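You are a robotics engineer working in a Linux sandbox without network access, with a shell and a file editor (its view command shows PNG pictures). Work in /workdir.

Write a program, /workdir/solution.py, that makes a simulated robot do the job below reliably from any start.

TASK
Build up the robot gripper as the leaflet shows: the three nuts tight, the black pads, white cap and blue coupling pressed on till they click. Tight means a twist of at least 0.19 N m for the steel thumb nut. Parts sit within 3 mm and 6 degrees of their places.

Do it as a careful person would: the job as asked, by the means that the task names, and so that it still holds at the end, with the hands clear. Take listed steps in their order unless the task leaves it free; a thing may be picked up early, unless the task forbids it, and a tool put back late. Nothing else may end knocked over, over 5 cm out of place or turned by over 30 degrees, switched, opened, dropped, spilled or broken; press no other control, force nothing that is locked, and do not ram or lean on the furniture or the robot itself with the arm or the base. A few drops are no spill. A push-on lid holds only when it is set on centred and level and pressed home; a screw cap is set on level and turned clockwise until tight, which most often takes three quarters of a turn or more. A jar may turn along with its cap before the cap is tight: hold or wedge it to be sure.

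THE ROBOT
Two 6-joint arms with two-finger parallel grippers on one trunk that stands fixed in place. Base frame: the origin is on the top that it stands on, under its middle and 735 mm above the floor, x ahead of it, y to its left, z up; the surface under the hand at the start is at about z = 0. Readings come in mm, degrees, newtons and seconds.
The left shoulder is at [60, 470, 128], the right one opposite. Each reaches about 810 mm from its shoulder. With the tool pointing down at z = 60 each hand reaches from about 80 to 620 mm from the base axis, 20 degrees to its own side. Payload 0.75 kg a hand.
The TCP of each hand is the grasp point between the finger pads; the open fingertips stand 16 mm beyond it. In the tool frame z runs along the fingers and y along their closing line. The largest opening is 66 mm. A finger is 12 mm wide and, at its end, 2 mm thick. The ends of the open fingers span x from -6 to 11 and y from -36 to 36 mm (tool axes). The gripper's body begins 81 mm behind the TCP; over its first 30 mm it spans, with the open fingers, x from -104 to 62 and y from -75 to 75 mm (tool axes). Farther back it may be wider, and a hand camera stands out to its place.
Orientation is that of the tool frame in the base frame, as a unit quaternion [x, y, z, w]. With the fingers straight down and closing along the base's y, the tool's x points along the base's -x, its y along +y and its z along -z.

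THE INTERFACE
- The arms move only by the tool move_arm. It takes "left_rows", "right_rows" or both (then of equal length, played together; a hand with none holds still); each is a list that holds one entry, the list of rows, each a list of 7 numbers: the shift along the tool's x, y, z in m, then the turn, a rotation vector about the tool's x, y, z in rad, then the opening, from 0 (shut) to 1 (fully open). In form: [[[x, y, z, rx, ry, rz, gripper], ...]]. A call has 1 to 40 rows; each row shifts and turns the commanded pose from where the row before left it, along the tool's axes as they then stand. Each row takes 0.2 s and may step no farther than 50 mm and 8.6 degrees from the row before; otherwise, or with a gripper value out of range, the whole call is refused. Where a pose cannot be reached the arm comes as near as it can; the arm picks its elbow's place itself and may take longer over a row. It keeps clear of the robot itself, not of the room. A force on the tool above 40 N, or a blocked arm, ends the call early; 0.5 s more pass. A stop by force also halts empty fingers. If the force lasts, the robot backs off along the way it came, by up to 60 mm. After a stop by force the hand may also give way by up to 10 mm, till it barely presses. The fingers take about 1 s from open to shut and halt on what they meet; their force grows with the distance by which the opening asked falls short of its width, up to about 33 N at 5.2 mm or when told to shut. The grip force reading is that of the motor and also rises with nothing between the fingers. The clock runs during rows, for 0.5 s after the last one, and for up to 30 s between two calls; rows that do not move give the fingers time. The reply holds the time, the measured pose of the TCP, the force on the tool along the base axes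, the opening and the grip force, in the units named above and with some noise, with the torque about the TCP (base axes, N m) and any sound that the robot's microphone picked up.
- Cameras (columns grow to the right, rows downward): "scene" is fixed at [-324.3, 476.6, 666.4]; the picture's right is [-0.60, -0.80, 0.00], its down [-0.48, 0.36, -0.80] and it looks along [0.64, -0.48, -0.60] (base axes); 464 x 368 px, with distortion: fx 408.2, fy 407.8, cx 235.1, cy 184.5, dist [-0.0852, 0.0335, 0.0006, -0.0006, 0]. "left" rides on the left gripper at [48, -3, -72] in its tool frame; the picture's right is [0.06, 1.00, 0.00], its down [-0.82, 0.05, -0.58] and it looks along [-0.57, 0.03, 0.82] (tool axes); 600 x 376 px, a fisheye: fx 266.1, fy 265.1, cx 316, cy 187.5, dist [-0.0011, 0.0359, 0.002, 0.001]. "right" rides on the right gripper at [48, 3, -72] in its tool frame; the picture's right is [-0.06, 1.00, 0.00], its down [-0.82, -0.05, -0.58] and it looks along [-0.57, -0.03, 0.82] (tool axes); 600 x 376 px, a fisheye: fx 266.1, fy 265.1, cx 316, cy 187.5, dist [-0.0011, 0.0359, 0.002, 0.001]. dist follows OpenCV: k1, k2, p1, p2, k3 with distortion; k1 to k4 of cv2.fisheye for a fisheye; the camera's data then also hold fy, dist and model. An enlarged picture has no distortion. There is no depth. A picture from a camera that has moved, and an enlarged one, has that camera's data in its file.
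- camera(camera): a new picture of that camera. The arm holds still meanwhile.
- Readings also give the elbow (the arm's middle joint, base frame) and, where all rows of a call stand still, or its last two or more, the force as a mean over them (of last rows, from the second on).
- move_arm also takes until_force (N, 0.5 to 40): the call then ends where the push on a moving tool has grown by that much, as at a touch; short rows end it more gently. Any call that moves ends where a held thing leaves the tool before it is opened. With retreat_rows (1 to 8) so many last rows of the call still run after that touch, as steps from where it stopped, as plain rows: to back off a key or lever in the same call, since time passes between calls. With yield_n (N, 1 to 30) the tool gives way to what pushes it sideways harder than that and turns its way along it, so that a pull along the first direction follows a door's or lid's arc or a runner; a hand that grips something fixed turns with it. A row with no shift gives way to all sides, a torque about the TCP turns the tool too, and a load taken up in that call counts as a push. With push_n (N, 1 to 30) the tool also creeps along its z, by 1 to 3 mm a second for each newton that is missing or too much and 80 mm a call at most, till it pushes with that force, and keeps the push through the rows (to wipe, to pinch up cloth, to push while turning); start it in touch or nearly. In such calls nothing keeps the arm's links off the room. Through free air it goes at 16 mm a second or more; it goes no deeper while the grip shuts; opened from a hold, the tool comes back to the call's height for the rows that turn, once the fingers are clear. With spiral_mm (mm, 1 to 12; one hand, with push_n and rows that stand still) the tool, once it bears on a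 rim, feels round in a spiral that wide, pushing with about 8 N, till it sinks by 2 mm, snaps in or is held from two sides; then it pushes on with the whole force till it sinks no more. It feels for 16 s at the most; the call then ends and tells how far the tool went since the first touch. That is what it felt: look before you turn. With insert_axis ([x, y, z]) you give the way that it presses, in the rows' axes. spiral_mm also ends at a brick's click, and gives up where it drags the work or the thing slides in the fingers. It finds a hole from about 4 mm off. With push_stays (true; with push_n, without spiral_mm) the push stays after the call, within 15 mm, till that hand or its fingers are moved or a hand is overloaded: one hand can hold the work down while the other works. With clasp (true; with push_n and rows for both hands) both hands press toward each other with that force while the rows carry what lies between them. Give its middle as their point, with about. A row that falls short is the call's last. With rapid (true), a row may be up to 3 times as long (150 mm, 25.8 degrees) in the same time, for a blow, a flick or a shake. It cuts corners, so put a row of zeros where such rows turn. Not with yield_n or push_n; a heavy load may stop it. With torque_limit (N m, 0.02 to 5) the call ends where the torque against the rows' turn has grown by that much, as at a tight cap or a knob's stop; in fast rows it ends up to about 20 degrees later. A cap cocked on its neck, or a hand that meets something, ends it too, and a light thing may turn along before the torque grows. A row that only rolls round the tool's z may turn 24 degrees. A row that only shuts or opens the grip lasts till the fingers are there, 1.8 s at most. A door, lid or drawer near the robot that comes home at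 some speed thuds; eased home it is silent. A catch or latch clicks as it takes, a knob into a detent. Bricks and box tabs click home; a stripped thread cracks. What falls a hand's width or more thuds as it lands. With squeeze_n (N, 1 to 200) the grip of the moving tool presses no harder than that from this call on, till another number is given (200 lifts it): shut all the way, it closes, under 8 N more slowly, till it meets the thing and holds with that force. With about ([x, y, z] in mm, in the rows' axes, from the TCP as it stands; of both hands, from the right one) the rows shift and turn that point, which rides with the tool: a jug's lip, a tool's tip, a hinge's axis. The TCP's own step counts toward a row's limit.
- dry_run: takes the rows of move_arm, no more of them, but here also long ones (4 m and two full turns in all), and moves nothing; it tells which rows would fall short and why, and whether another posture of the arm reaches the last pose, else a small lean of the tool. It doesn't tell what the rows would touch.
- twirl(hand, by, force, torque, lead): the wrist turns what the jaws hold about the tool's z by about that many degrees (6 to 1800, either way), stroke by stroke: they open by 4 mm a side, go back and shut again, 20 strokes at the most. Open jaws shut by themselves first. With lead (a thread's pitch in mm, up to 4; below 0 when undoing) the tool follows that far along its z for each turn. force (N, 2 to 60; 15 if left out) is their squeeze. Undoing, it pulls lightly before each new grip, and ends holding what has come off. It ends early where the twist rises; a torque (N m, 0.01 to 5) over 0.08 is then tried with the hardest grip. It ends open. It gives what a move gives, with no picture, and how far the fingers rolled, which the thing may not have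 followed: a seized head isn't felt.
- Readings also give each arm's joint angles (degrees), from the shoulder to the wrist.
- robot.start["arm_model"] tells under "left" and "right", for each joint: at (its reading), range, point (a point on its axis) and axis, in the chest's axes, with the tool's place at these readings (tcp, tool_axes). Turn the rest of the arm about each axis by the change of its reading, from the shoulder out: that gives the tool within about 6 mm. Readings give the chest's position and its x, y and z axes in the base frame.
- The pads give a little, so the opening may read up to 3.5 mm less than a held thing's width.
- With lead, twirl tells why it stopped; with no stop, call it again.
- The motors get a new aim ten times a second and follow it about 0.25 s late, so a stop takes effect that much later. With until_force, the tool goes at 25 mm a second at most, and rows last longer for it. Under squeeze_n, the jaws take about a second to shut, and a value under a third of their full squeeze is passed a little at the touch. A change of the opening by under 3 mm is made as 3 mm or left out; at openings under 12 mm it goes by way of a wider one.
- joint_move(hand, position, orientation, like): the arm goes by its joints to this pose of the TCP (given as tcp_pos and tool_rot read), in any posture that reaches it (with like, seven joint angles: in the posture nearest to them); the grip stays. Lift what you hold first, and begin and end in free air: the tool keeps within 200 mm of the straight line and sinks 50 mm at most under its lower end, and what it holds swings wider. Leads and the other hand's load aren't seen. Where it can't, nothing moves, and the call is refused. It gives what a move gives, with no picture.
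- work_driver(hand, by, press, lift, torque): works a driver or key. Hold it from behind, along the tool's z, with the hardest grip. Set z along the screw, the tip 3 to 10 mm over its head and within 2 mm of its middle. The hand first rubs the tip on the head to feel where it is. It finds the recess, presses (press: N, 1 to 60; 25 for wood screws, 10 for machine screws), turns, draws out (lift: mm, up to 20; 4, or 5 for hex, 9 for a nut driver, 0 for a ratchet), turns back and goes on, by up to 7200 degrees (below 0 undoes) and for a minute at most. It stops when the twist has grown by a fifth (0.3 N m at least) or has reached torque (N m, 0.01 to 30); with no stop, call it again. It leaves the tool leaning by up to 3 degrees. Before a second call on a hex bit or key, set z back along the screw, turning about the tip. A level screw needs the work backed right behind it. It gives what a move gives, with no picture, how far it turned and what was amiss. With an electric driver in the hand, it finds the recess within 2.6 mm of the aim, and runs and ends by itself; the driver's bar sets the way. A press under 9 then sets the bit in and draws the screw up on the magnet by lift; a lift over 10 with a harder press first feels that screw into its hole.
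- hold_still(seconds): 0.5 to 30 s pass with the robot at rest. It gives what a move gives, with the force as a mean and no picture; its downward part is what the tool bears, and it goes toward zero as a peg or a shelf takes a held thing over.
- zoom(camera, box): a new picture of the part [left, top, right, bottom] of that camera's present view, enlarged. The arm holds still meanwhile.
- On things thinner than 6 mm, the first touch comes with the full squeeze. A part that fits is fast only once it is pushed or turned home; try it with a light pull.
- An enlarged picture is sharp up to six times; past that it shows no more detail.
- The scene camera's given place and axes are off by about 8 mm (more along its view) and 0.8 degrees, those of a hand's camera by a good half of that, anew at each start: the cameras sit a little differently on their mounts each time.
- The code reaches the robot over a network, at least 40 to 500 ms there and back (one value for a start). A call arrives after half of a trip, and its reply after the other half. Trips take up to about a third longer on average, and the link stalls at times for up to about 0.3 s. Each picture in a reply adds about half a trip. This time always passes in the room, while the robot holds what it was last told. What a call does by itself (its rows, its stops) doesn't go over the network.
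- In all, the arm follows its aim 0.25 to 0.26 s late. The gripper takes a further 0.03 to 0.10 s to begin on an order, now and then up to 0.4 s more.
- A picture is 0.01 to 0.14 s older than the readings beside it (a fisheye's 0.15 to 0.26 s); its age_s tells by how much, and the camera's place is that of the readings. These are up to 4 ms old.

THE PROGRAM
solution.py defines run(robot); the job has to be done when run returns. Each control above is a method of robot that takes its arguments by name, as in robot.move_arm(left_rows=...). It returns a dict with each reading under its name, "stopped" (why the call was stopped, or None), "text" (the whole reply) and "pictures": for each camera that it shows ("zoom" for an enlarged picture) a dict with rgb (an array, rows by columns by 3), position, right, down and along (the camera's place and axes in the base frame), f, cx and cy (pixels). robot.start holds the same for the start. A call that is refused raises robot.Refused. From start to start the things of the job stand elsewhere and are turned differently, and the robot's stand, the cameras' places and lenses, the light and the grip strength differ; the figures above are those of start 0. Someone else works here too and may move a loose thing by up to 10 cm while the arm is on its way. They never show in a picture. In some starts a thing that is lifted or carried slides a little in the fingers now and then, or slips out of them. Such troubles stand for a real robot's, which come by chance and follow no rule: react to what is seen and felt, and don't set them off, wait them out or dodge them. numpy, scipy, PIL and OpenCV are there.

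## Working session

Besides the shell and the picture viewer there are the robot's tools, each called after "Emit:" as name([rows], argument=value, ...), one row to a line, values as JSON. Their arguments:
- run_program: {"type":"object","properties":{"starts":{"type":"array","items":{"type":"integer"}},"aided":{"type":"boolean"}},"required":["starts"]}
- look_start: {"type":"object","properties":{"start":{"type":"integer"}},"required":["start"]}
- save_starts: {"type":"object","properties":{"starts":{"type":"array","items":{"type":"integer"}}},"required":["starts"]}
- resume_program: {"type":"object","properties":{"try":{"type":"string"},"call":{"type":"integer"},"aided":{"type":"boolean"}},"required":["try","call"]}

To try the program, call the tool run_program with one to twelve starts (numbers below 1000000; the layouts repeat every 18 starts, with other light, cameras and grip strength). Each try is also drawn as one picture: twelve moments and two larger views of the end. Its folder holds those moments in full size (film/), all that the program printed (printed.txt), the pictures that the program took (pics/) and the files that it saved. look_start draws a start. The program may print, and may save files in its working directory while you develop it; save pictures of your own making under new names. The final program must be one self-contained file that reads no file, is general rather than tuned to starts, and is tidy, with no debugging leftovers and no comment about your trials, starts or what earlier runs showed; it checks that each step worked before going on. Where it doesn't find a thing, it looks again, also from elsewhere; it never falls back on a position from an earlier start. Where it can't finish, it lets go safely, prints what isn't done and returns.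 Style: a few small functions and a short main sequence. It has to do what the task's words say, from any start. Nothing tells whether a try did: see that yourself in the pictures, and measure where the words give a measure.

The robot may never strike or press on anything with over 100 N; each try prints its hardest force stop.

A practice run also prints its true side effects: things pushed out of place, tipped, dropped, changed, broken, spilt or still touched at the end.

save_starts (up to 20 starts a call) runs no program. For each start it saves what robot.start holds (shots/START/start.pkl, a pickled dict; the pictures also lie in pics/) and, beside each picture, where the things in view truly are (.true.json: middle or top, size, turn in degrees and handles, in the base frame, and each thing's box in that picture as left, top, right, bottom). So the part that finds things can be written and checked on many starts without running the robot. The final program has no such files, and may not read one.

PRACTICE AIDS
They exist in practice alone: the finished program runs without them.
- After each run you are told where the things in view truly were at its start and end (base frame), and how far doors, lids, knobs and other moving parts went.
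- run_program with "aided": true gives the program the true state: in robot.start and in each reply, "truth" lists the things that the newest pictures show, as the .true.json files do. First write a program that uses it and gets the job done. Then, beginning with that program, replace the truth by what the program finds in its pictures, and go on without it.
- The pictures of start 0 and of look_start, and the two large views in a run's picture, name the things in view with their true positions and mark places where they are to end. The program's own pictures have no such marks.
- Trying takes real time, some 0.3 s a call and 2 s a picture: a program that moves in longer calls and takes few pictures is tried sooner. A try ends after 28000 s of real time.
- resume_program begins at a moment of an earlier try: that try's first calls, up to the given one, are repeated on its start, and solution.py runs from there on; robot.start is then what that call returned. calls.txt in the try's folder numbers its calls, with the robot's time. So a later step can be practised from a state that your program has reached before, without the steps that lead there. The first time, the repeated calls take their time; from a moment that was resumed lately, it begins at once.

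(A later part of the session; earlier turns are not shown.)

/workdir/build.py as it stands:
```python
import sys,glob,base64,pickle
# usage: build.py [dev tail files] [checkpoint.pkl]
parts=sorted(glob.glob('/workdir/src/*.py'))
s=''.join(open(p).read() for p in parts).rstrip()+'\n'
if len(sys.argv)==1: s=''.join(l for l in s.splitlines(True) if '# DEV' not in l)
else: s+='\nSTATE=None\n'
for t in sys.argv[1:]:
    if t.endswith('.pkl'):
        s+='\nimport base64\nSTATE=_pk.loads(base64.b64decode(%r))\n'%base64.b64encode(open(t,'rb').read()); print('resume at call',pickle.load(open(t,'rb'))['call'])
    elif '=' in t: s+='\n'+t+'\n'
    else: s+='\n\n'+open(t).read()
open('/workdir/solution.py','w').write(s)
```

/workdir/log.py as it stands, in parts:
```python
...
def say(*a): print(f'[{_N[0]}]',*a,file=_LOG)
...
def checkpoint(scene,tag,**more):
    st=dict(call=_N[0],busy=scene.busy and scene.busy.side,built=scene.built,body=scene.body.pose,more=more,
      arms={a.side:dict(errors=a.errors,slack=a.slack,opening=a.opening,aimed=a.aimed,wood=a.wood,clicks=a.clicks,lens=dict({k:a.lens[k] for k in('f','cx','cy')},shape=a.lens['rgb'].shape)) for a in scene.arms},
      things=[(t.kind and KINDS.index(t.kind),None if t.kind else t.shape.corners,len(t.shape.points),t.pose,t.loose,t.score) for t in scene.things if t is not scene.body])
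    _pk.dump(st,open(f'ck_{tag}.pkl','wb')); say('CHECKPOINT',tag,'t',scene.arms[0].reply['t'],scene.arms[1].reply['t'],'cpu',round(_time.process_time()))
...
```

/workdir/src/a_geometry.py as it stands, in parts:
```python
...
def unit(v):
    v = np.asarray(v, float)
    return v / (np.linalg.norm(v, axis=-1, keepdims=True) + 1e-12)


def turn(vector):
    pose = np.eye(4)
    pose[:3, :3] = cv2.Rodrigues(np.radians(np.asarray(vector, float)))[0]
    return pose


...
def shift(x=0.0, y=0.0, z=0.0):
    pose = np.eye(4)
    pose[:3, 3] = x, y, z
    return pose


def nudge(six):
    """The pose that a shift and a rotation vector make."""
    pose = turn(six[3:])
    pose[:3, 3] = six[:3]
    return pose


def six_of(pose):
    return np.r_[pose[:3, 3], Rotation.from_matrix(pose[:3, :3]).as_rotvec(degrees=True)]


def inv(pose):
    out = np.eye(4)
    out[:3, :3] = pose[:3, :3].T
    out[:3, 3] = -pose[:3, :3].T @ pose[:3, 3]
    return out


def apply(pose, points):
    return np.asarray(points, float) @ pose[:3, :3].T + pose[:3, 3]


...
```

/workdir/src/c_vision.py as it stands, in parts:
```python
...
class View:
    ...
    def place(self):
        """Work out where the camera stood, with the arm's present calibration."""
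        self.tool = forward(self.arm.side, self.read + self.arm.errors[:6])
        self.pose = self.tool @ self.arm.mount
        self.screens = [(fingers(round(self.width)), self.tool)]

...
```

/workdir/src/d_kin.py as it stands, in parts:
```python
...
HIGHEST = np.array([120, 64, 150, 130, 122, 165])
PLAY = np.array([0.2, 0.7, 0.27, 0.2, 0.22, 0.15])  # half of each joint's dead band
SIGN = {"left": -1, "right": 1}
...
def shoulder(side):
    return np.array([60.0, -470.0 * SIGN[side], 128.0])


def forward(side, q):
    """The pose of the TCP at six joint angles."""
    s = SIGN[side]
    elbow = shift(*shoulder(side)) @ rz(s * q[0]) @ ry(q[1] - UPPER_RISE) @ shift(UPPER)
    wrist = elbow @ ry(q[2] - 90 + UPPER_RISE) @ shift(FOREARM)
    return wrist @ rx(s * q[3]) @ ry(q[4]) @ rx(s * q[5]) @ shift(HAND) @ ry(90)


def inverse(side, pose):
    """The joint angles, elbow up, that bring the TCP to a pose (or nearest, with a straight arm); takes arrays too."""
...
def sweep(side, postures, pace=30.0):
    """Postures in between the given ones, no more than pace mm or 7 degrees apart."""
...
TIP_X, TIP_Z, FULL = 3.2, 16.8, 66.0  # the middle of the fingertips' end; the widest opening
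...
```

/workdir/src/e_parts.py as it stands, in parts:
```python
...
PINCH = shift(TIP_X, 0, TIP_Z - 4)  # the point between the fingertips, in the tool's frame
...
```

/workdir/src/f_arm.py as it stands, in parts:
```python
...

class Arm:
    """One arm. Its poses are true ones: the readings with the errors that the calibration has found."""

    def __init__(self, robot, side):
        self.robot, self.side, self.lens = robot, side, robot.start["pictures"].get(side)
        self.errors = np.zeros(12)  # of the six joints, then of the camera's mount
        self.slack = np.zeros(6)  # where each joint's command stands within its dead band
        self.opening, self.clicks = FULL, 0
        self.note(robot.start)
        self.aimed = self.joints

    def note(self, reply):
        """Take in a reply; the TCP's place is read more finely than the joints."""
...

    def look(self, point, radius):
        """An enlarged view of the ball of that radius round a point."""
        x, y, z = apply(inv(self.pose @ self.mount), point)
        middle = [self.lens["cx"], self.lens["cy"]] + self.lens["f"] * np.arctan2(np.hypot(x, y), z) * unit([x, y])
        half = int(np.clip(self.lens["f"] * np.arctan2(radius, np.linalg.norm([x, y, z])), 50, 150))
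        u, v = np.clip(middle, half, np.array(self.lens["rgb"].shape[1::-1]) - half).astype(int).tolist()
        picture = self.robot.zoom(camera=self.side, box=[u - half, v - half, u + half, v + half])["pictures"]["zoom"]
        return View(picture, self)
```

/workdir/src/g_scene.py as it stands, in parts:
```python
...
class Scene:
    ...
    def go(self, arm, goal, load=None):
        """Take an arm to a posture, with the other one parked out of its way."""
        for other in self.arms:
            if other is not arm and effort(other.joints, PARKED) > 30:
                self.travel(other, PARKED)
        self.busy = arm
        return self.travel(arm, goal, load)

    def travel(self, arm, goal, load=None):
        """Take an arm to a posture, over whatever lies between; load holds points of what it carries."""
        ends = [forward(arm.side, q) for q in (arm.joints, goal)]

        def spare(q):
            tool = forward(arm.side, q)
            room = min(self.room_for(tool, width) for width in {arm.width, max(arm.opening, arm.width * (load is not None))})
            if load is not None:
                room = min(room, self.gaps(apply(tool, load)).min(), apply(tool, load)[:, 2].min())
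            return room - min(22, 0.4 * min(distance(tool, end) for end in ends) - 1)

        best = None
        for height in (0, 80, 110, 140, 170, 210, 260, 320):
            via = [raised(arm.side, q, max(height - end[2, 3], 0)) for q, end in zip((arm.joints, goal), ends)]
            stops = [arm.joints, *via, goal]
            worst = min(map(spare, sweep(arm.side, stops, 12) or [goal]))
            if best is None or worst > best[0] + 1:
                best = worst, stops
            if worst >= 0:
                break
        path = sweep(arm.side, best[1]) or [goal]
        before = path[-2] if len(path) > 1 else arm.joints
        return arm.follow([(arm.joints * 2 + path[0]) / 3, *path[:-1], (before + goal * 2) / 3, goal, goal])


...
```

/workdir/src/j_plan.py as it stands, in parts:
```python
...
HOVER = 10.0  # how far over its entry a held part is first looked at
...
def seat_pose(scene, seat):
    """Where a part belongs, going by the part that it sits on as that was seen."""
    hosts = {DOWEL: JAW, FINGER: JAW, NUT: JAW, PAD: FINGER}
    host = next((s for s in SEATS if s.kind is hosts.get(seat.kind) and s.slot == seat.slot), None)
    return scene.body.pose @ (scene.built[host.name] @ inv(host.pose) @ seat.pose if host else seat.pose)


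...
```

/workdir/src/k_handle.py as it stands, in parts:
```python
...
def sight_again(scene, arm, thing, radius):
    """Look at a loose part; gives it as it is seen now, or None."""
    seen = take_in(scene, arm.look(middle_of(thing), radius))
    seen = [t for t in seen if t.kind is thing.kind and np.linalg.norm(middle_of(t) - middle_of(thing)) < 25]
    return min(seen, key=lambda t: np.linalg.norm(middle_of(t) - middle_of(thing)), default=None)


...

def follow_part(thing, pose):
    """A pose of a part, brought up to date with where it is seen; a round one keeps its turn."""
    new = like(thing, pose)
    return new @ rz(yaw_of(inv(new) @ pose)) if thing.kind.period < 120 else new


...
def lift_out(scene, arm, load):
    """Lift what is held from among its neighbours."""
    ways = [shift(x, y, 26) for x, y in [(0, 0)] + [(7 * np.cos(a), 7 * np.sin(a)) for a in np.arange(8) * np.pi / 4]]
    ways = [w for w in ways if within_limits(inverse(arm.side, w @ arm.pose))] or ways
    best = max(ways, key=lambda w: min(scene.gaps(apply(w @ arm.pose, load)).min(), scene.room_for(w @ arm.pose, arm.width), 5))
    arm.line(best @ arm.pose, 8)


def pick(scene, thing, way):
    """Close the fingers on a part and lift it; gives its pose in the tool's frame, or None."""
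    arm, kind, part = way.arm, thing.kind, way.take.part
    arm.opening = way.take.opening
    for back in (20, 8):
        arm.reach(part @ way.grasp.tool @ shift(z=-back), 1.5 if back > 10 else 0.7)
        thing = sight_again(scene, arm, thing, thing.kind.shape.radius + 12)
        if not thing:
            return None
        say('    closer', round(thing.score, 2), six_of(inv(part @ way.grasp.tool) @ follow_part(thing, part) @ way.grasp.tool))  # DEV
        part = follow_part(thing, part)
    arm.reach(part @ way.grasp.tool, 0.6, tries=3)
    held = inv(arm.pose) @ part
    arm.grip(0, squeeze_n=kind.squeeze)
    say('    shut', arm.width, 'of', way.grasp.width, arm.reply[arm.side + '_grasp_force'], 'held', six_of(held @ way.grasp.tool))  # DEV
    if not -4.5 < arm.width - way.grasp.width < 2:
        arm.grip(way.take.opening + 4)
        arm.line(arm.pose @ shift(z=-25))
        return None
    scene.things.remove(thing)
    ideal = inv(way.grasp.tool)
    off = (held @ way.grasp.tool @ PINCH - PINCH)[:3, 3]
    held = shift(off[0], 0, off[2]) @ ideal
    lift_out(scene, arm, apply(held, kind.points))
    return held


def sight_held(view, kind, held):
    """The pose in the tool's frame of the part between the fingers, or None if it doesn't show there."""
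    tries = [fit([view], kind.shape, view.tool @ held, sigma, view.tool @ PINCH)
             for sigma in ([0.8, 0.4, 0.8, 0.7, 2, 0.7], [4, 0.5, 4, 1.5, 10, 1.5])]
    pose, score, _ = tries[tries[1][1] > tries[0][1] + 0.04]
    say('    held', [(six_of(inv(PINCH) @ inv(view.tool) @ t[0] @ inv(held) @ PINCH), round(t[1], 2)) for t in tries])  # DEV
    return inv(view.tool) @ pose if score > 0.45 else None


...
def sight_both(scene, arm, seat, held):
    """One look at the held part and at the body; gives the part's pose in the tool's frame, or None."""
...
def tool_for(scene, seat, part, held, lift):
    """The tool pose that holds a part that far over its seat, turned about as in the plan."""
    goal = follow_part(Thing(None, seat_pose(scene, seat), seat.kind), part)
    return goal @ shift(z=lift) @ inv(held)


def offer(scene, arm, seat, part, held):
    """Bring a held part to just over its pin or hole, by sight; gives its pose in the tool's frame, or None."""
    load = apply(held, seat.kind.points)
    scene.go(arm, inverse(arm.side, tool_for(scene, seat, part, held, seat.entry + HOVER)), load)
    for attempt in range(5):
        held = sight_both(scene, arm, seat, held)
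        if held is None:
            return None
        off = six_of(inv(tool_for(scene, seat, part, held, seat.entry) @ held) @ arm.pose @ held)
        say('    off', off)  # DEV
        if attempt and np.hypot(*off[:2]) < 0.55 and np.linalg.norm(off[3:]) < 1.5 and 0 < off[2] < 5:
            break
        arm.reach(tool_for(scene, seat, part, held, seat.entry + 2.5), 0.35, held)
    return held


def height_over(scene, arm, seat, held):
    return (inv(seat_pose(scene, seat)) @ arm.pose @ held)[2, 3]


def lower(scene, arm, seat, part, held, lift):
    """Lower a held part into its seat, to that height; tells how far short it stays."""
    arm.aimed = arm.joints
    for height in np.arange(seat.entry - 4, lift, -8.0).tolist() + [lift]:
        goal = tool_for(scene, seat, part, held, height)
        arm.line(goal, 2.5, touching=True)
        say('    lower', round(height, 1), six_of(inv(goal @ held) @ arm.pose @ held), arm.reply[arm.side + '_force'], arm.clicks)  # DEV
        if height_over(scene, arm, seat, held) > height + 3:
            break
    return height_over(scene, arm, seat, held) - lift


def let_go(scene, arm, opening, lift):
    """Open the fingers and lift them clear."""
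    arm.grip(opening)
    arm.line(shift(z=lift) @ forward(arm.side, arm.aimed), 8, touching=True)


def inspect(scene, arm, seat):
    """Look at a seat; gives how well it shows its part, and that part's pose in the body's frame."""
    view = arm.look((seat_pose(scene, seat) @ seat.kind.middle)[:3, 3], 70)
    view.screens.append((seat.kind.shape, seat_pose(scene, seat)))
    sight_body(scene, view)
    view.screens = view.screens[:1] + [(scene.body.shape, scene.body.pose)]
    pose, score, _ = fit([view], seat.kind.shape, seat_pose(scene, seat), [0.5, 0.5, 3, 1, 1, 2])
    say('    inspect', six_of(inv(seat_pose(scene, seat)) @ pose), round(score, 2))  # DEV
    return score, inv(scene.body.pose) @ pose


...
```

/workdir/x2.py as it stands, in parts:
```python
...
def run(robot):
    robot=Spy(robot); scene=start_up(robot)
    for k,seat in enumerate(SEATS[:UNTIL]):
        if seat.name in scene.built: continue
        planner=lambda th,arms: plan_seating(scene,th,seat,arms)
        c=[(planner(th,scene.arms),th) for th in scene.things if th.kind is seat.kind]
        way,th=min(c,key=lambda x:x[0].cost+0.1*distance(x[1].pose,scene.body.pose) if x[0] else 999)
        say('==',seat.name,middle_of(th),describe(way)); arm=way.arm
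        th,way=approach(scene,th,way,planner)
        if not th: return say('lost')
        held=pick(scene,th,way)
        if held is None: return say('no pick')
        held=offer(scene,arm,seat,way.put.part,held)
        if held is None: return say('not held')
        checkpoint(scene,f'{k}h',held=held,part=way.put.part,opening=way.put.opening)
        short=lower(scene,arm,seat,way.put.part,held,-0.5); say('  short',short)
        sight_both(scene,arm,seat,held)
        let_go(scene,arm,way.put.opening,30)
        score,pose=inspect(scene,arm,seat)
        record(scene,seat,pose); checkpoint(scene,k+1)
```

```bash
cd /workdir && python3 - <<'E'
s=open('src/f_arm.py').read()
a=s.index('    def follow'); b=s.index('    def look')
s=s[:a]+'''    def anchor(self):
        """Take the command to stand where the arm does."""
        self.aimed = self.edge = self.joints
        self.command = forward(self.side, self.read + self.lead + self.slack)

    def follow(self, path, **options):
        """Pass through joint postures, leading each joint over its dead band; tells why it stopped, if it did."""
        rows = []
        for q in path:
            onward = (q - self.edge) * np.sign(self.slack)
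            turns = onward < -0.03 - PLAY / 4
            self.slack, self.edge = np.where(turns, -self.slack, self.slack), np.where(turns | (onward > 0), q, self.edge)
            before, self.aimed = self.command, q
            self.command = forward(self.side, q - self.errors[:6] + self.lead + self.slack)
            step = six_of(inv(before) @ self.command)
            pieces = int(max(np.linalg.norm(step[:3]) / 49, np.linalg.norm(step[3:]) / 8.5)) + 1
            piece = before @ nudge(step / pieces)
            for k in range(1, pieces + 1):
                piece, before = before, self.command if k == pieces else before @ nudge(step / pieces)
                row = six_of(inv(piece) @ before)
                rows.append([*(row[:3] / 1000).tolist(), *np.radians(row[3:]).tolist(), self.opening / FULL])
        for first in range(0, len(rows), 40):
            self.note(self.robot.move_arm(**{self.side + "_rows": [rows[first:first + 40]]}, **options))
            if self.reply["stopped"]:
                self.anchor()
                break
        return self.reply["stopped"]

    def learn(self, share=1.0):
        """In free air: lead the command from now on by that share of what the arm has fallen short."""
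        self.lead = self.lead + share * (self.aimed - self.joints)

    def line(self, goal, pace=12.0, **options):
        """Go straight to a pose from the one last aimed at, pace mm a row."""
        start = forward(self.side, self.aimed)
        way = six_of(inv(start) @ goal)
        count = int(max(np.linalg.norm(way[:3]) / pace, np.linalg.norm(way[3:]) / 5)) + 1
        shares = np.r_[np.arange(1, count), count - 0.3, count] / count
        return self.follow([inverse(self.side, start @ nudge(way * share)) for share in shares], **options)

    def reach(self, goal, within=0.6, point=PINCH, tries=6):
        """Come down on a pose, and again till a point that rides with the tool stands that near its place.

        The tool rights itself a little on the way down, so that every joint ends up on the same side of its dead band."""
        out = unit((goal[:3, 3] - shoulder(self.side)) * [1, 1, 0])
        lean = np.cross(-goal[:3, 2], 1.7 * np.cross([0, 0, 1], out) - 1.4 * out)
        pivot = shift(*(goal @ point)[:3, 3])
        path = [inverse(self.side, shift(*height * upward(goal)) @ pivot @ turn(share * lean) @ inv(pivot) @ goal)
                for height, share in ((14, 0.3), (26, 1), (26, 1), (18, 0.65), (10, 0.3), (4.5, 0.1), (1.2, 0), (0, 0))]
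        for attempt in range(tries):
            start = self.aimed
            if self.follow((sweep(self.side, [start, path[1]], 15) if attempt == 0 else path[:2]) + path[2:]):
                return False
            off = (self.pose @ point - goal @ point)[:3, 3]
            say('      reach', off, round(np.linalg.norm(six_of(inv(goal) @ self.pose)[3:]), 2))  # DEV
            if np.hypot(*off[:2]) < within * (1 + 0.1 * attempt) and abs(off[2]) < 1.2 + within:
                return True
            self.learn(1.0 if np.hypot(*off[:2]) > 1.8 else 0.6)
        return False

    def grip(self, opening, **options):
        self.opening = float(np.clip(opening, 0, FULL))
        return self.follow([self.aimed], **options)

'''+s[b:]
s=s.replace('''            piece = before @ nudge(step / pieces)
''','')
s=s.replace('''        self.slack = np.zeros(6)  # where each joint's command stands within its dead band
''','''        self.slack = PLAY.copy()  # the side of its dead band on which each joint's command stands
        self.lead = -self.slack  # how far else the commands have to lead the joints
''').replace("        self.aimed = self.joints\n\n","        self.anchor()\n\n",1)
s=s.replace('''class Arm:''','''def upward(tool):
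    """The steepest way up that the open fingers can take."""
    return unit([0, 0, 1] - tool[2, 1] * tool[:3, 1])


class Arm:''')
open('src/f_arm.py','w').write(s)
s=open('src/g_scene.py').read()
s=s.replace('''        return arm.follow([(arm.joints * 2 + path[0]) / 3, *path[:-1], (before + goal * 2) / 3, goal, goal])
''','''        stopped = arm.follow([(arm.joints * 2 + path[0]) / 3, *path[:-1], (before + goal * 2) / 3, goal, goal])
        arm.learn(0.7)
        return stopped
''')
open('src/g_scene.py','w').write(s)
s=open('src/d_kin.py').read()
s=s.replace("PLAY = np.array([0.2, 0.7, 0.27, 0.2, 0.22, 0.15])","PLAY = np.array([0.15, 0.6, 0.22, 0.15, 0.18, 0.1])")
open('src/d_kin.py','w').write(s)
s=open('log.py').read()
s=s.replace("slack=a.slack,","slack=a.slack,lead=a.lead,edge=a.edge,command=a.command,")
open('log.py','w').write(s)

s=open('src/k_handle.py').read()
a=s.index('def pick('); b=s.index('def sight_held')
s=s[:a]+'''def pick(scene, thing, way):
    """Close the fingers on a part and lift it; gives its pose in the tool's frame, or None."""
    arm, kind, part, grasp = way.arm, thing.kind, way.take.part, way.grasp
    arm.opening = way.take.opening
    tool = part @ grasp.tool
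    clear = min(apply(part, kind.shape.corners[0])[:, 2].max() - (tool @ PINCH)[2, 3], 14) + 7
    arm.reach(shift(*(clear + 3) * upward(tool)) @ tool, 3, tries=2)
    thing = sight_again(scene, arm, thing, kind.shape.radius + 12)
    if not thing:
        return None
    say('    closer', round(thing.score, 2), six_of(inv(tool) @ follow_part(thing, part) @ grasp.tool))  # DEV
    part = follow_part(thing, part)
    tool = part @ grasp.tool
    arm.reach(shift(*clear * upward(tool)) @ tool, 0.8)
    arm.line(tool, 4)
    high = (arm.pose @ PINCH - tool @ PINCH)[2, 3]
    if high > 1.2:
        arm.line(shift(z=-min(high, 3)) @ tool, 4)
    held = inv(arm.pose) @ part
    arm.grip(0, squeeze_n=kind.squeeze)
    say('    shut', arm.width, 'of', grasp.width, arm.reply[arm.side + '_grasp_force'], 'held', six_of(held @ grasp.tool))  # DEV
    if not -4.5 < arm.width - grasp.width < 2:
        let_go(scene, arm, way.take.opening + 4, 30)
        return None
    scene.things.remove(thing)
    off = (held @ grasp.tool @ PINCH - PINCH)[:3, 3]
    held = shift(off[0], 0, off[2]) @ inv(grasp.tool)
    lift_out(scene, arm, apply(held, kind.points))
    return held


'''+s[b:]
a=s.index('def offer('); b=s.index('def inspect')
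s=s[:a]+'''def offer(scene, arm, seat, part, held):
    """Bring a held part to just over its pin or hole, by sight; gives its pose in the tool's frame, or None."""
    for attempt in range(4):
        held = sight_both(scene, arm, seat, held)
        if held is None:
            return None
        off = six_of(inv(tool_for(scene, seat, part, held, seat.entry) @ held) @ arm.pose @ held)
        say('    off', off)  # DEV
        if attempt and np.hypot(*off[:2]) < 0.55 + 0.15 * attempt and np.linalg.norm(off[3:]) < 1.5:
            break
        arm.reach(tool_for(scene, seat, part, held, seat.entry + 3), 0.5, held)
    return held


def height_over(scene, arm, seat, held):
    return (inv(seat_pose(scene, seat)) @ arm.pose @ held)[2, 3]


def lower(scene, arm, seat, held, lift):
    """Lower a held part straight into its seat, to that height; gives the height that it has reached."""
    down, start = -seat_pose(scene, seat)[:3, 2], forward(arm.side, arm.aimed)
    top = height_over(scene, arm, seat, held)
    for height in np.arange(seat.entry - 4, lift + 2, -6.0).tolist() + [lift]:
        arm.line(shift(*(top - height) * down) @ start, 2.5)
        say('    lower', round(height, 1), six_of(inv(seat_pose(scene, seat)) @ arm.pose @ held), arm.reply[arm.side + '_force'], arm.clicks)  # DEV
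        if height_over(scene, arm, seat, held) > height + 4:
            break
    return height_over(scene, arm, seat, held)


def insert(scene, arm, seat, part, held):
    """Put a held part on its pin or in its hole; gives its pose in the tool's frame, or None."""
    scene.go(arm, inverse(arm.side, tool_for(scene, seat, part, held, seat.entry + HOVER)), apply(held, seat.kind.points))
    for attempt in range(6):
        held = offer(scene, arm, seat, part, held)
        if held is None or lower(scene, arm, seat, held, -1.5) < 2.5:
            return held
        say('    BLOCKED')  # DEV
        arm.line(tool_for(scene, seat, part, held, seat.entry + HOVER), 6)
    return None


def let_go(scene, arm, opening, lift):
    """Ease off, open the fingers and lift them clear."""
    arm.grip(opening)
    arm.line(shift(*lift * upward(arm.pose)) @ forward(arm.side, arm.aimed), 8)


'''+s[b:]
s=s.replace("    arm.line(best @ arm.pose, 8)","    arm.line(best @ forward(arm.side, arm.aimed), 8)")
open('src/k_handle.py','w').write(s)
s=open('x2.py').read()
s=s.replace("held=offer(scene,arm,seat,way.put.part,held)","checkpoint(scene,f'{k}h',held=held,part=way.put.part,opening=way.put.opening)\n        held=insert(scene,arm,seat,way.put.part,held)")
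s=s.replace("""        checkpoint(scene,f'{k}h',held=held,part=way.put.part,opening=way.put.opening)
        short=lower(scene,arm,seat,way.put.part,held,-0.5); say('  short',short)
        sight_both(scene,arm,seat,held)
""","")
open('x2.py','w').write(s)
E
sed -i 's/            start = self.aimed\n//' src/f_arm.py; python3 build.py log.py x2.py UNTIL=9
```

```text
(no output)
```

Emit:
run_program(starts=[0])

```text
start 0: the program ran to its end; ended at 771 s after 366 calls; force stops 0; side effects: none; picture: runs/018_start0/film.png
truly, at the start (base frame, mm): base jaw middle [220.0, 97.0, 24.0], turned 54.0 degrees; brass dowel middle [421.0, 1.0, 11.0], turned -7.0 degrees; gripper finger middle [338.0, 81.0, 8.0], turned 155.0 degrees; base jaw middle [118.0, 67.0, 24.0], turned 112.0 degrees; brass dowel middle [414.0, -269.0, 11.0], turned 69.0 degrees; gripper finger middle [134.0, 195.0, 8.0], turned 8.0 degrees; base jaw middle [123.0, 291.0, 24.0], turned 121.0 degrees; brass dowel middle [401.0, -82.0, 11.0], turned -19.0 degrees; gripper finger middle [289.0, 229.0, 8.0], turned -119.0 degrees; ejector spring middle [406.0, 132.0, 13.0], turned 19.0 degrees; ejector star middle [482.0, 225.0, 4.0], turned 20.0 degrees; steel thumb nut middle [342.0, -416.0, 8.0], turned 156.0 degrees; grip pad middle [432.0, -189.0, 8.0], turned 59.0 degrees; steel thumb nut middle [448.0, -361.0, 8.0], turned 74.0 degrees; grip pad middle [351.0, -350.0, 8.0], turned -129.0 degrees; steel thumb nut middle [343.0, -165.0, 8.0], turned 56.0 degrees
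truly, at the end (base frame, mm): base jaw middle [339.0, -20.0, 70.0], turned 0.0 degrees; brass dowel middle [263.0, 17.0, 66.0], turned 155.0 degrees; gripper finger middle [261.0, -60.0, 74.0], turned -119.0 degrees; base jaw middle [258.0, 26.0, 70.0], turned 120.0 degrees; brass dowel middle [263.0, -57.0, 66.0], turned 96.0 degrees; gripper finger middle [261.0, 20.0, 74.0], turned 120.0 degrees; base jaw middle [258.0, -67.0, 70.0], turned -120.0 degrees; brass dowel middle [328.0, -20.0, 66.0], turned -28.0 degrees; gripper finger middle [331.0, -20.0, 74.0], turned -1.0 degrees; ejector spring middle [406.0, 132.0, 13.0], turned 19.0 degrees; ejector star middle [482.0, 225.0, 4.0], turned 20.0 degrees; steel thumb nut middle [342.0, -416.0, 8.0], turned 156.0 degrees; grip pad middle [432.0, -189.0, 8.0], turned 59.0 degrees; steel thumb nut middle [448.0, -361.0, 8.0], turned 74.0 degrees; grip pad middle [351.0, -350.0, 8.0], turned -129.0 degrees; steel thumb nut middle [343.0, -165.0, 8.0], turned 56.0 degrees
```

```bash
cd /workdir && grep -v -E "patch|calib |body \[|cork" runs/018_start0/log.txt | cut -c1-150 | sed 's/array//g; s/  */ /g' | head -220
```

```text
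[36] body True [289.89 -20.87 56.3 0. 0. 1.2 ]
[54] errors right [-0. -0.29 -0.02 2.81 0.03 1.02 -1.61 -1.69 12.47 0.23 0.11 -0.07] [276.7 -13.87 56.26 0. 0. 0.67]
[69] errors left [ 0.13 -0.05 -0.19 -0.78 0.4 1.08 1.48 -4.22 6.9 -0.23 0.25 -0.16] [284.42 -18.02 56.57 0. 0. -0.1 ]
[69] calibrated True
[69] [3, 3, 3, 3, 1, 1, 1, 1, 3]
[69] CHECKPOINT 0 t 151.3 117.9 cpu 32
[69] == base jaw 1 [217.55 98.08 22.54] left cost 32 g27 w24 take 1 tilt 0 open 12 put 4 tilt 0 open 12
[71] seen base jaw 0.82 [219.25 99.19 21.84] moved [ 1.91 0.69 0.7 -0.11 -0.03 -0.21] left cost 32 g27 w24 take 1 tilt 0 open 12 put 4 tilt 0
[72] reach [0.75 0.09 3.43] 0.61
[73] closer 0.83 [ 0.54 0.87 -0.31 0.04 -0.16 -0.21]
[74] reach [ 0.28 -1.28 2.01] 0.47
[75] reach [ 0.87 -0.02 1.42] 0.16
[78] shut 23.4 of 24 33.5 held [-0.8 -0.46 0.8 0.1 0.13 -0.1 ]
[79] CHECKPOINT 0h t 189.3 117.9 cpu 37
[81] held [(([ 0.05, 0.06, 1.11, -0.46, 0.99, -0.12]), 0.81), (([-0.19, 0.13, 2.13, -0.51, 1.28, -0.33]), 0.83)]
[81] off [ 0.49 0.15 7.87 -0.5 -0.95 -0.13]
[82] reach [-1.57 0.3 -3.19] 0.43
[83] reach [ 0.52 -0.05 0.73] 0.2
[84] held [(([-0.06, 0.02, 0.26, -0.11, -0.07, -0.08]), 0.81), (([-0.22, 0.05, 0.78, -0.75, 0.16, -0.04]), 0.79)]
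[84] off [ 0.68 -0.43 3.36 0.03 -0.01 -0.06]
[85] reach [ 0.59 -0.13 1.16] 0.05
[86] reach [0.02 0.48 0.07] 0.37
[87] held [(([-0.02, 0.03, 0.09, -0.07, 0. , -0.03]), 0.82), (([-0.18, 0.04, 0.77, 0.07, 0.04, -0.17]), 0.83)]
[87] off [-0.22 0.81 3.24 0.32 -0.12 0.16]
[88] lower 8.0 [-0.8 -0.02 8.84 0.15 -0.22 0.17] [5.8, -9.9, 10.5] 0
[89] lower 2.0 [ 3.07 -0.15 6.28 -0.22 -0.64 0.44] [6.0, -8.9, 10.7] 0
[89] BLOCKED
[91] held [(([-1.41, -0.09, 0.27, 0.11, -2.36, -0.32]), 0.41), (([ 0.77, 0.11, -0.59, 0.92, -11.97, -0.42]), 0.76)]
[91] off [-6.78 0.69 8.92 1.48 11.97 0.47]
[92] reach [-1.09 0.51 0.02] 0.34
[93] reach [-1.35 1.64 -2.36] 0.75
[94] reach [ 1.07 -1.91 1.94] 0.51
[95] reach [-0.31 0.82 -0.9 ] 0.07
[96] reach [ 0.74 -0.07 2.03] 0.39
[97] reach [-0.03 -0.19 0.92] 0.14
[98] held [(([-0.54, -0.1 , 0.78, -0.42, -0.73, 0.74]), 0.85), (([-1.49, -0.28, 2.48, 0.12, -2.05, 0.75]), 0.84)]
[98] off [-0.34 -0.31 3.19 -0.38 0.76 -0.84]
[99] lower 8.0 [ 0.51 -0.1 8.92 -0.3 0.54 -0.57] [1.1, -0.4, 1.3] 0
[100] lower 2.0 [ 1.6 0.11 2.62 -0.36 0.44 -0.71] [1.4, -0.8, 1.0] 0
[101] lower -1.5 [ 1.92 0.03 -0.67 -0.45 0.41 -0.7 ] [1.8, -2.0, 2.1] 0
[104] inspect [ 0.17 -0.09 -1.87 -0.41 -0.01 -0.95] 0.86
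[104] CHECKPOINT 1 t 232.3 117.9 cpu 40
[104] == base jaw 2 [116.38 68.98 22.75] left cost 29 g27 w24 take 0 tilt 0 open 12 put 2 tilt 0 open 12
[106] seen base jaw 0.77 [118.12 69.59 22.81] moved [-0.05 1.93 -0.06 0.02 -0.02 -1.51] left cost 29 g27 w24 take 0 tilt 0 open 12 put 2 tilt 
[107] reach [ 0.78 -0.6 0.76] 0.22
[108] closer 0.78 [-1.26 0.65 2.96 -0.06 0.13 -0.44]
[109] reach [0.83 0.7 0.21] 0.2
[110] reach [-0.11 0.27 0.9 ] 0.13
[112] shut 23.4 of 24 33.1 held [ 1.45 -0.22 0.71 0.16 0.16 0.19]
[113] CHECKPOINT 1h t 253.7 117.9 cpu 44
[115] held [(([-0.92, 0.34, -1.09, -0.14, 2.05, 0.23]), 0.76), (([-0.41, 0.14, -3.28, 0.19, 1.71, 0.54]), 0.81)]
[115] off [-1.65 0.67 13.43 0.76 -2.26 -0.43]
[116] reach [-0.65 0.24 0.27] 0.15
[117] reach [0.43 0.24 0.05] 0.23
[118] held [(([ 0.04, -0.03, -0.12, 0.02, 0.06, -0.01]), 0.78), (([ 0.12, -0.05, -1.34, -0.36, -1.29, 0.34]), 0.72)]
[118] off [ 0.14 -0.16 3.22 0.12 0.02 -0.03]
[119] lower 8.0 [ 0.76 0.19 7.11 0.13 -0.03 0.03] [0.9, -1.7, 1.0] 0
[120] lower 2.0 [ 0.39 -0. 2.01 0.05 0.01 -0.02] [1.4, -0.2, 1.9] 0
[121] lower -1.5 [ 0.34 0.01 0.61 0.06 0.07 -0.02] [1.0, -0.5, 6.1] 0
[124] inspect [ 0.26 0.01 -0.74 -0.14 -0.09 0.04] 0.8
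[124] CHECKPOINT 2 t 271.8 117.9 cpu 45
[124] == base jaw 3 [120.7 292.7 22.39] left cost 47 g27 w24 take 16 tilt 0 open 12 put 4 tilt 0 open 12
[126] seen base jaw 0.78 [122.25 292.75 21.8 ] moved [-0.8 1.29 0.6 -0.05 0.12 0.88] left cost 47 g27 w24 take 16 tilt 0 open 12 put 4 tilt
[127] reach [1.63 0.15 0.14] 0.37
[128] closer 0.79 [-0.37 0.22 -0.35 -0.12 0.12 0.19]
[129] reach [ 1.5 0.43 -0.23] 0.47
[130] reach [0.48 0.28 0.49] 0.13
[132] shut 23.4 of 24 32.6 held [-0.26 -0.3 -0.08 0.05 -0.17 0.13]
[133] CHECKPOINT 2h t 290.3 117.9 cpu 48
[135] held [(([-0.06, -0.03, -0.69, 0.44, 0.71, 0.2 ]), 0.81), (([-0.07, 0.15, -0.77, -0.19, 0.78, -0.13]), 0.81)]
[135] off [ 3.38 -1.22 8.89 -0.02 -0.84 -0.14]
[136] reach [-2.2 0.81 -2.84] 0.39
[137] reach [-0.26 0.03 1.27] 0.19
[138] held [(([-0.02, 0.09, -0.03, 0.07, 0.23, -0.27]), 0.83), (([-0.15, -0.15, 0.91, 0.03, 0.02, 0.84]), 0.79)]
[138] off [ 0.24 -0.31 4.31 0.08 -0.02 0.25]
[139] lower 8.0 [0.87 0.51 3.42 0.21 0.14 0.26] [8.0, -16.4, -0.6] 0
[140] lower 2.0 [ 0.85 0.68 0.32 0.41 -0.02 0.25] [7.3, -16.4, 3.1] 0
[141] lower -1.5 [ 0.85 0.73 0.23 0.59 -0.17 0.25] [6.3, -14.4, 4.5] 0
[144] inspect [ 0.15 -0.23 -1.59 -0.34 -0.07 0.22] 0.85
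[144] CHECKPOINT 3 t 313.1 117.9 cpu 50
[144] == brass dowel 1 [399.88 -78.88 10.7 ] right cost 23 g14 w10 take 0 tilt 0 open 12 put 9 tilt 0 open 12
[147] seen brass dowel 0.77 [401.77 -79.47 10.06] moved [-0.89 -1.75 0.64 0. -0.07 -0.01] right cost 23 g14 w10 take 0 tilt 0 open 12 put 9 t
[148] reach [0.91 1.72 1.8 ] 0.59
[149] closer 0.77 [ 0.63 -0.66 -0.24 -0.06 0.03 -0. ]
[150] reach [1. 2.95 1.28] 0.48
[151] reach [ 0.26 -1.03 1.02] 0.09
[152] reach [-0.82 -1.53 -1.33] 0.54
[153] reach [0.7 0.02 0.33] 0.25
[155] shut 8.4 of 10 33.3 held [ 0.82 0.57 0.54 0.07 0.08 -0.23]
[156] CHECKPOINT 3h t 327.0 352.2 cpu 60
[158] held [(([-0.85, 0.05, -0.41, 0.02, 0.47, 0. ]), 0.68), (([-0.09, -0.07, -2.21, -0.34, 0.06, -0.01]), 0.69)]
[158] off [ 1.05 0.98 11.64 0.04 -0.02 -0.27]
[159] reach [0.83 0.47 0.28] 0.4
[160] reach [ 0.62 -1.3 -0.66] 0.09
[161] reach [-0.24 -0.77 -0.56] 0.33
[162] reach [ 0.24 -0.42 -1.13] 0.31
[163] held [(([-0.02, -0.02, -0.04, 0.06, 0.12, -0. ]), 0.72), (([ 2.04, -0.08, -3.45, -0.56, 5.96, -0. ]), 0.77)]
[163] off [-3.97 -0.1 5.18 0.43 6.22 0.01]
[164] reach [ 0.04 -0.04 -0.03] 0.36
[165] held [(([-0.01, -0.01, -0.07, 0.04, -0.22, -0.01]), 0.59), (([ 2.99, 0.37, -4.27, -0.43, 6.35, 0.2 ]), 0.7)]
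[165] off [-5.06 0.65 7.4 0.59 6.45 -0.52]
[166] reach [0.31 0.59 2.35] 0.28
[167] reach [0.96 0.95 2.05] 0.54
[168] reach [0.19 0.02 1.93] 0.24
[169] reach [ 0.83 -0.06 1.51] 0.46
[170] reach [-1.66 -0.42 1.26] 0.3
[171] reach [ 0.29 -0.03 1.28] 0.18
[172] held [(([-0.8 , 0.17, -0.29, -0.14, 0.58, 0.09]), 0.53), (([ 1.82, 0.14, -1.33, -0.18, 8.65, 0.1 ]), 0.5)]
[172] off [ 0.6 -0.05 4.83 0.37 0.59 -0.06]
[173] lower 6.6 [ 3.57 2.15 14.3 0.98 0.13 29.77] [-0.5, -0.6, 18.0] 0
[173] BLOCKED
[175] held [(([-0.41, -0.09, -0.34, 0.1 , 1.18, -0.05]), 0.61), (([-2.34, -0.5 , 4.09, 0.16, 4.13, -0.48]), 0.76)]
[175] off [ 2.46 -1.74 1.27 -0.35 4.64 0.25]
[176] reach [-0.47 -1. -3.98] 0.55
[177] reach [-0.32 -0.77 -4.02] 0.61
[178] reach [ 1.63 -0.45 -0.33] 0.23
[179] reach [-0.47 -1.14 -2.15] 0.21
[180] reach [-1.05 1.35 -0.83] 0.37
[181] reach [0.17 0.11 1.06] 0.15
[182] held [(([-0.08, -0.08, 0.13, 0.17, 0.07, -0.06]), 0.74), (([-0.16, -0.09, 0.32, 0.35, 0.24, -0.14]), 0.74)]
[182] off [ 0.17 -0.2 4.06 -0.03 0.06 -0.03]
[183] lower 6.6 [ 0.3 -0.32 6.39 -0.03 0.14 30.18] [0.9, 1.5, 2.4] 0
[184] lower 0.6 [ 0.24 -0.23 2.1 0.01 0.14 30.07] [-1.4, 0.6, 10.1] 0
[185] lower -1.5 [ 0.29 0.07 2.09 0.01 0.03 30.15] [-2.5, -0.7, 14.1] 0
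[188] inspect [ 0.06 -0.03 -0.36 0.08 0.07 0. ] 0.72
[188] CHECKPOINT 4 t 327.0 408.8 cpu 64
[188] == brass dowel 2 [418.87 2.82 10.59] left cost 34 g14 w10 take 12 tilt 0 open 12 put 9 tilt 0 open 12
[191] seen brass dowel 0.84 [420.49 3.03 9.93] moved [ 1.34 -1.02 0.65 -0.07 -0.14 -0.02] left cost 36 g14 w10 take 14 tilt 0 open 12 put 9 t
[192] reach [-1.69 -2.51 0.08] 0.45
[193] reach [-0.86 0.64 -1.99] 0.57
[194] closer 0.9 [ 0.32 -0.67 0.04 -0. -0.01 0. ]
[195] reach [-0.71 0.22 -2.42] 0.33
[196] reach [ 0.9 -0.77 0.18] 0.47
[197] reach [-0.74 0.72 -1.9 ] 0.27
[198] reach [ 1.15 -0.33 4.1 ] 0.19
[199] reach [0.37 0.02 0.5 ] 0.11
[201] shut 8.4 of 10 32.8 held [ 0.68 0.44 -5.28 -0.23 0.29 0.02]
[202] CHECKPOINT 4h t 450.5 419.8 cpu 71
[204] held [(([0.71, 0.07, 0.05, 0.1 , 0.58, 0. ]), 0.75), (([ 0.94, 0.05, -0.34, 0.29, 0.54, 0.01]), 0.76)]
[204] off [-5.86 2.01 9.66 0.38 0.12 -0.09]
[205] reach [-0.68 1.42 0.83] 0.34
[206] reach [-0.47 0.43 -0.04] 0.25
[207] reach [-0.35 0.54 -0.24] 0.28
[208] reach [0.85 0.4 0.25] 0.14
[209] reach [-0.07 0.75 -0.76] 0.23
[210] reach [0.98 0.52 0.48] 0.36
[211] held [(([ 0.14, -0.02, -0.14, 0.06, 0.25, -0. ]), 0.75), (([ 0.58, -0. , -0.06, 0.14, 5.92, -0. ]), 0.68)]
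[211] off [-0.21 1. 3.99 0.47 0.61 0.27]
[212] reach [-0.34 -0.02 0.41] 0.16
[213] held [(([ 0.05, -0. , -0.14, -0.06, -0.08, 0. ]), 0.75), (([ 3.29, 0.25, -4.11, -0.75, 5.08, 0.07]), 0.76)]
[213] off [-0.17 -0.06 3.41 -0.26 -0.22 0.11]
[214] lower 6.6 [ -0.38 -0.34 7.31 0.43 -0.39 179.72] [0.0, -1.8, 2.5] 0
[215] lower 0.6 [ -0.52 -0.1 2.1 0.53 -0.28 179.64] [2.3, -1.5, 7.6] 0
[216] lower -1.5 [ -0.58 -0.17 1.9 0.56 -0.28 179.75] [1.1, -0.9, 12.8] 0
[219] inspect [-0.03 0.21 0.08 0.02 -0.05 0. ] 0.76
[219] CHECKPOINT 5 t 482.9 419.8 cpu 73
[219] == brass dowel 3 [ 414.43 -264.11 10.11] right cost 22 g14 w10 take 0 tilt 0 open 12 put 9 tilt 0 open 12
[222] seen brass dowel 0.78 [ 414.59 -267.34 10.27] moved [ 1.47 -2.85 -0.16 0.08 0.02 0.01] right cost 22 g14 w10 take 0 tilt 0 open 12 put 
[223] reach [1.3 4.28 1.1 ] 0.41
[224] reach [-0.35 -0.7 -0.41] 0.31
[225] closer 0.82 [ 0.14 -0.21 -0.97 0.01 -0.03 -0. ]
[226] reach [-0.3 0.21 0.04] 0.47
[228] shut 8.7 of 10 33.4 held [ 0.08 -0.08 -0.26 -0.11 -0.3 0.33]
[229] CHECKPOINT 5h t 490.6 508.1 cpu 77
[231] held [(([ 0.08, -0.04, -0.45, 0.09, 1.96, 0. ]), 0.79), (([ 0.38, -0.06, -1.07, 0.39, 1.91, 0. ]), 0.8)]
[231] off [-3.7 0.02 6.79 -0.63 2.52 0.14]
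[232] reach [ 1.94 -0.72 0.86] 0.33
[233] reach [0.04 0.42 0.08] 0.24
[234] held [(([ 0.03, -0.02, -0.1 , 0.06, -0.29, -0. ]), 0.68), (([ 2.16, 0.14, -3.51, -0.25, 5.15, 0.01]), 0.8)]
[234] off [-3.55 0.44 6.43 0.11 4.98 0.11]
[235] reach [-0.42 0.73 0.84] 0.24
[236] reach [0.44 0.66 0.58] 0.37
[237] reach [ 0.01 -0.5 0.19] 0.2
[238] held [(([-0.02, -0.05, 0.02, -0. , -0.29, -0.01]), 0.66), (([ 2.43, 0.28, -3.35, -0.27, 4.45, 0.14]), 0.73)]
[238] off [-4.6 0.24 6.63 0.35 4.54 -0.29]
[239] reach [1.34 0.67 3.56] 0.62
[240] reach [0.23 1.41 3.2 ] 0.46
[241] reach [0.35 1.14 2.72] 0.45
[242] reach [-0.66 -0.12 2.37] 0.18
[243] reach [-1.74 -2.54 -5.09] 0.84
[244] reach [1.81 3.25 5.18] 1.02
[245] held [(([-0.61, 0.21, -0.11, 0.01, 0.04, 0.07]), 0.49), (([-2.25, 0.09, -0.22, -0.12, -0.33, 0.11]), 0.44)]
[245] off [ 4.34 0.13 8.37 0.21 -0.97 -0.21]
[246] reach [-1.42 -2.64 -6.33] 0.75
[247] reach [-0.22 -0.24 0.34] 0.32
[248] lower 6.6 [ -1.46 -0.1 13. 0.61 0.17 179.76] [-2.6, -3.4, 14.5] 0
[248] BLOCKED
[250] held [(([-0.83, -0.07, -0.5 , -0.11, 1.63, 0.01]), 0.47), (([-0.37, -0.37, 3.73, -0.82, 12.05, -0.13]), 0.56)]
[250] off [-3.39 0.56 -0.65 0.86 13.09 0.16]
[251] reach [ 0.26 -0.2 -0.87] 0.41
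[252] held [(([-0.04, -0.04, 0.12, -0.01, 0.42, -0. ]), 0.62), (([-0.91, -0.14, 1.42, 0.28, -0.55, -0.2 ]), 0.66)]
[252] off [ 0.19 -0.27 2.11 -0.07 0.83 -0.18]
[253] lower 6.6 [ -3.49 0.14 12.62 0.06 0.07 179.9 ] [-0.8, -0.7, 11.7] 0
[253] BLOCKED
[255] held [(([-0.04, 0. , 0.1 , 0.04, 0.21, -0.02]), 0.66), (([-0.48, -0.06, 0.86, 0.13, 0.08, -0.09]), 0.65)]
[255] off [-2. -1.07 4.79 -0.17 1.1 -0.14]
[256] reach [ 0.59 0.94 -0.63] 0.36
[257] reach [ 0.1 -0.42 -1.1 ] 0.26
[258] held [(([-0.03, -0.01, 0.1 , -0.02, 0.05, 0.01]), 0.62), (([-1.31, -0.15, 1.92, 0.39, -1.73, -0.26]), 0.66)]
[258] off [-0.13 -0.24 1.72 0.07 0.15 -0.18]
[259] lower 6.6 [ -1.63 0.05 12.53 -0.68 -0.24 -179.99] [-2.4, -4.0, 12.3] 0
[259] BLOCKED
[261] held [(([-0.04, -0.26, 0.1 , 0.12, 0.12, -0.1 ]), 0.62), (([-0.83, -0.2 , 1.77, 0.82, 4.06, -0.48]), 0.67)]
[261] off [-3.19 -0.05 2.64 -0.59 5.01 0.04]
[262] reach [-0.18 -0.31 -0.87] 0.14
[263] held [(([ 0.25, 0.04, -0.1 , 0.2 , -2.18, -0.11]), 0.65), (([-1.22, -0.07, 1.88, -0.08, 9.27, 0.01]), 0.59)]
[263] off [-0.08 0.11 2.15 -0.28 -2.01 -0.01]
[264] reach [ 0.82 -1. -1.59] 0.32
[265] reach [-0.96 0.63 -0.56] 0.21
[266] reach [ 0.23 0.36 -0.13] 0.14
[267] held [(([-0.43, -0.02, 0. , 0.05, 0.33, -0.03]), 0.69), (([-0.39, -0.02, 0.38, 0.03, 2.1 , -0.02]), 0.72)]
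[267] off [0.89 0.17 3.34 0.01 0.45 0.03]
[268] reach [-0.21 0.38 0.02] 0.23
[269] held [(([ 0.12, -0.01, 0.12, -0.02, 1.03, 0.01]), 0.7), (([-1.24, -0.03, 2.3 , -0.09, 11.03, 0.04]), 0.62)]
[269] off [ 0.04 0.26 2.88 -0.19 0.88 0.14]
[270] lower 6.6 [ -1.34 0.15 10.01 0.86 0.19 -179.75] [-1.2, -1.2, 10.5] 0
[271] lower 0.6 [ -3.59 0.44 9.85 -0.51 0.13 -179.69] [-2.8, -4.8, 14.8] 0
[271] BLOCKED
[273] held [(([-0.14, 0.02, -0.23, -0.01, 0.59, 0.01]), 0.57), (([-0.22, 0.01, 0.52, -0.15, 9. , 0.08]), 0.68)]
[273] off [-4.51 -0.73 5.56 0.1 9.55 0.05]
```

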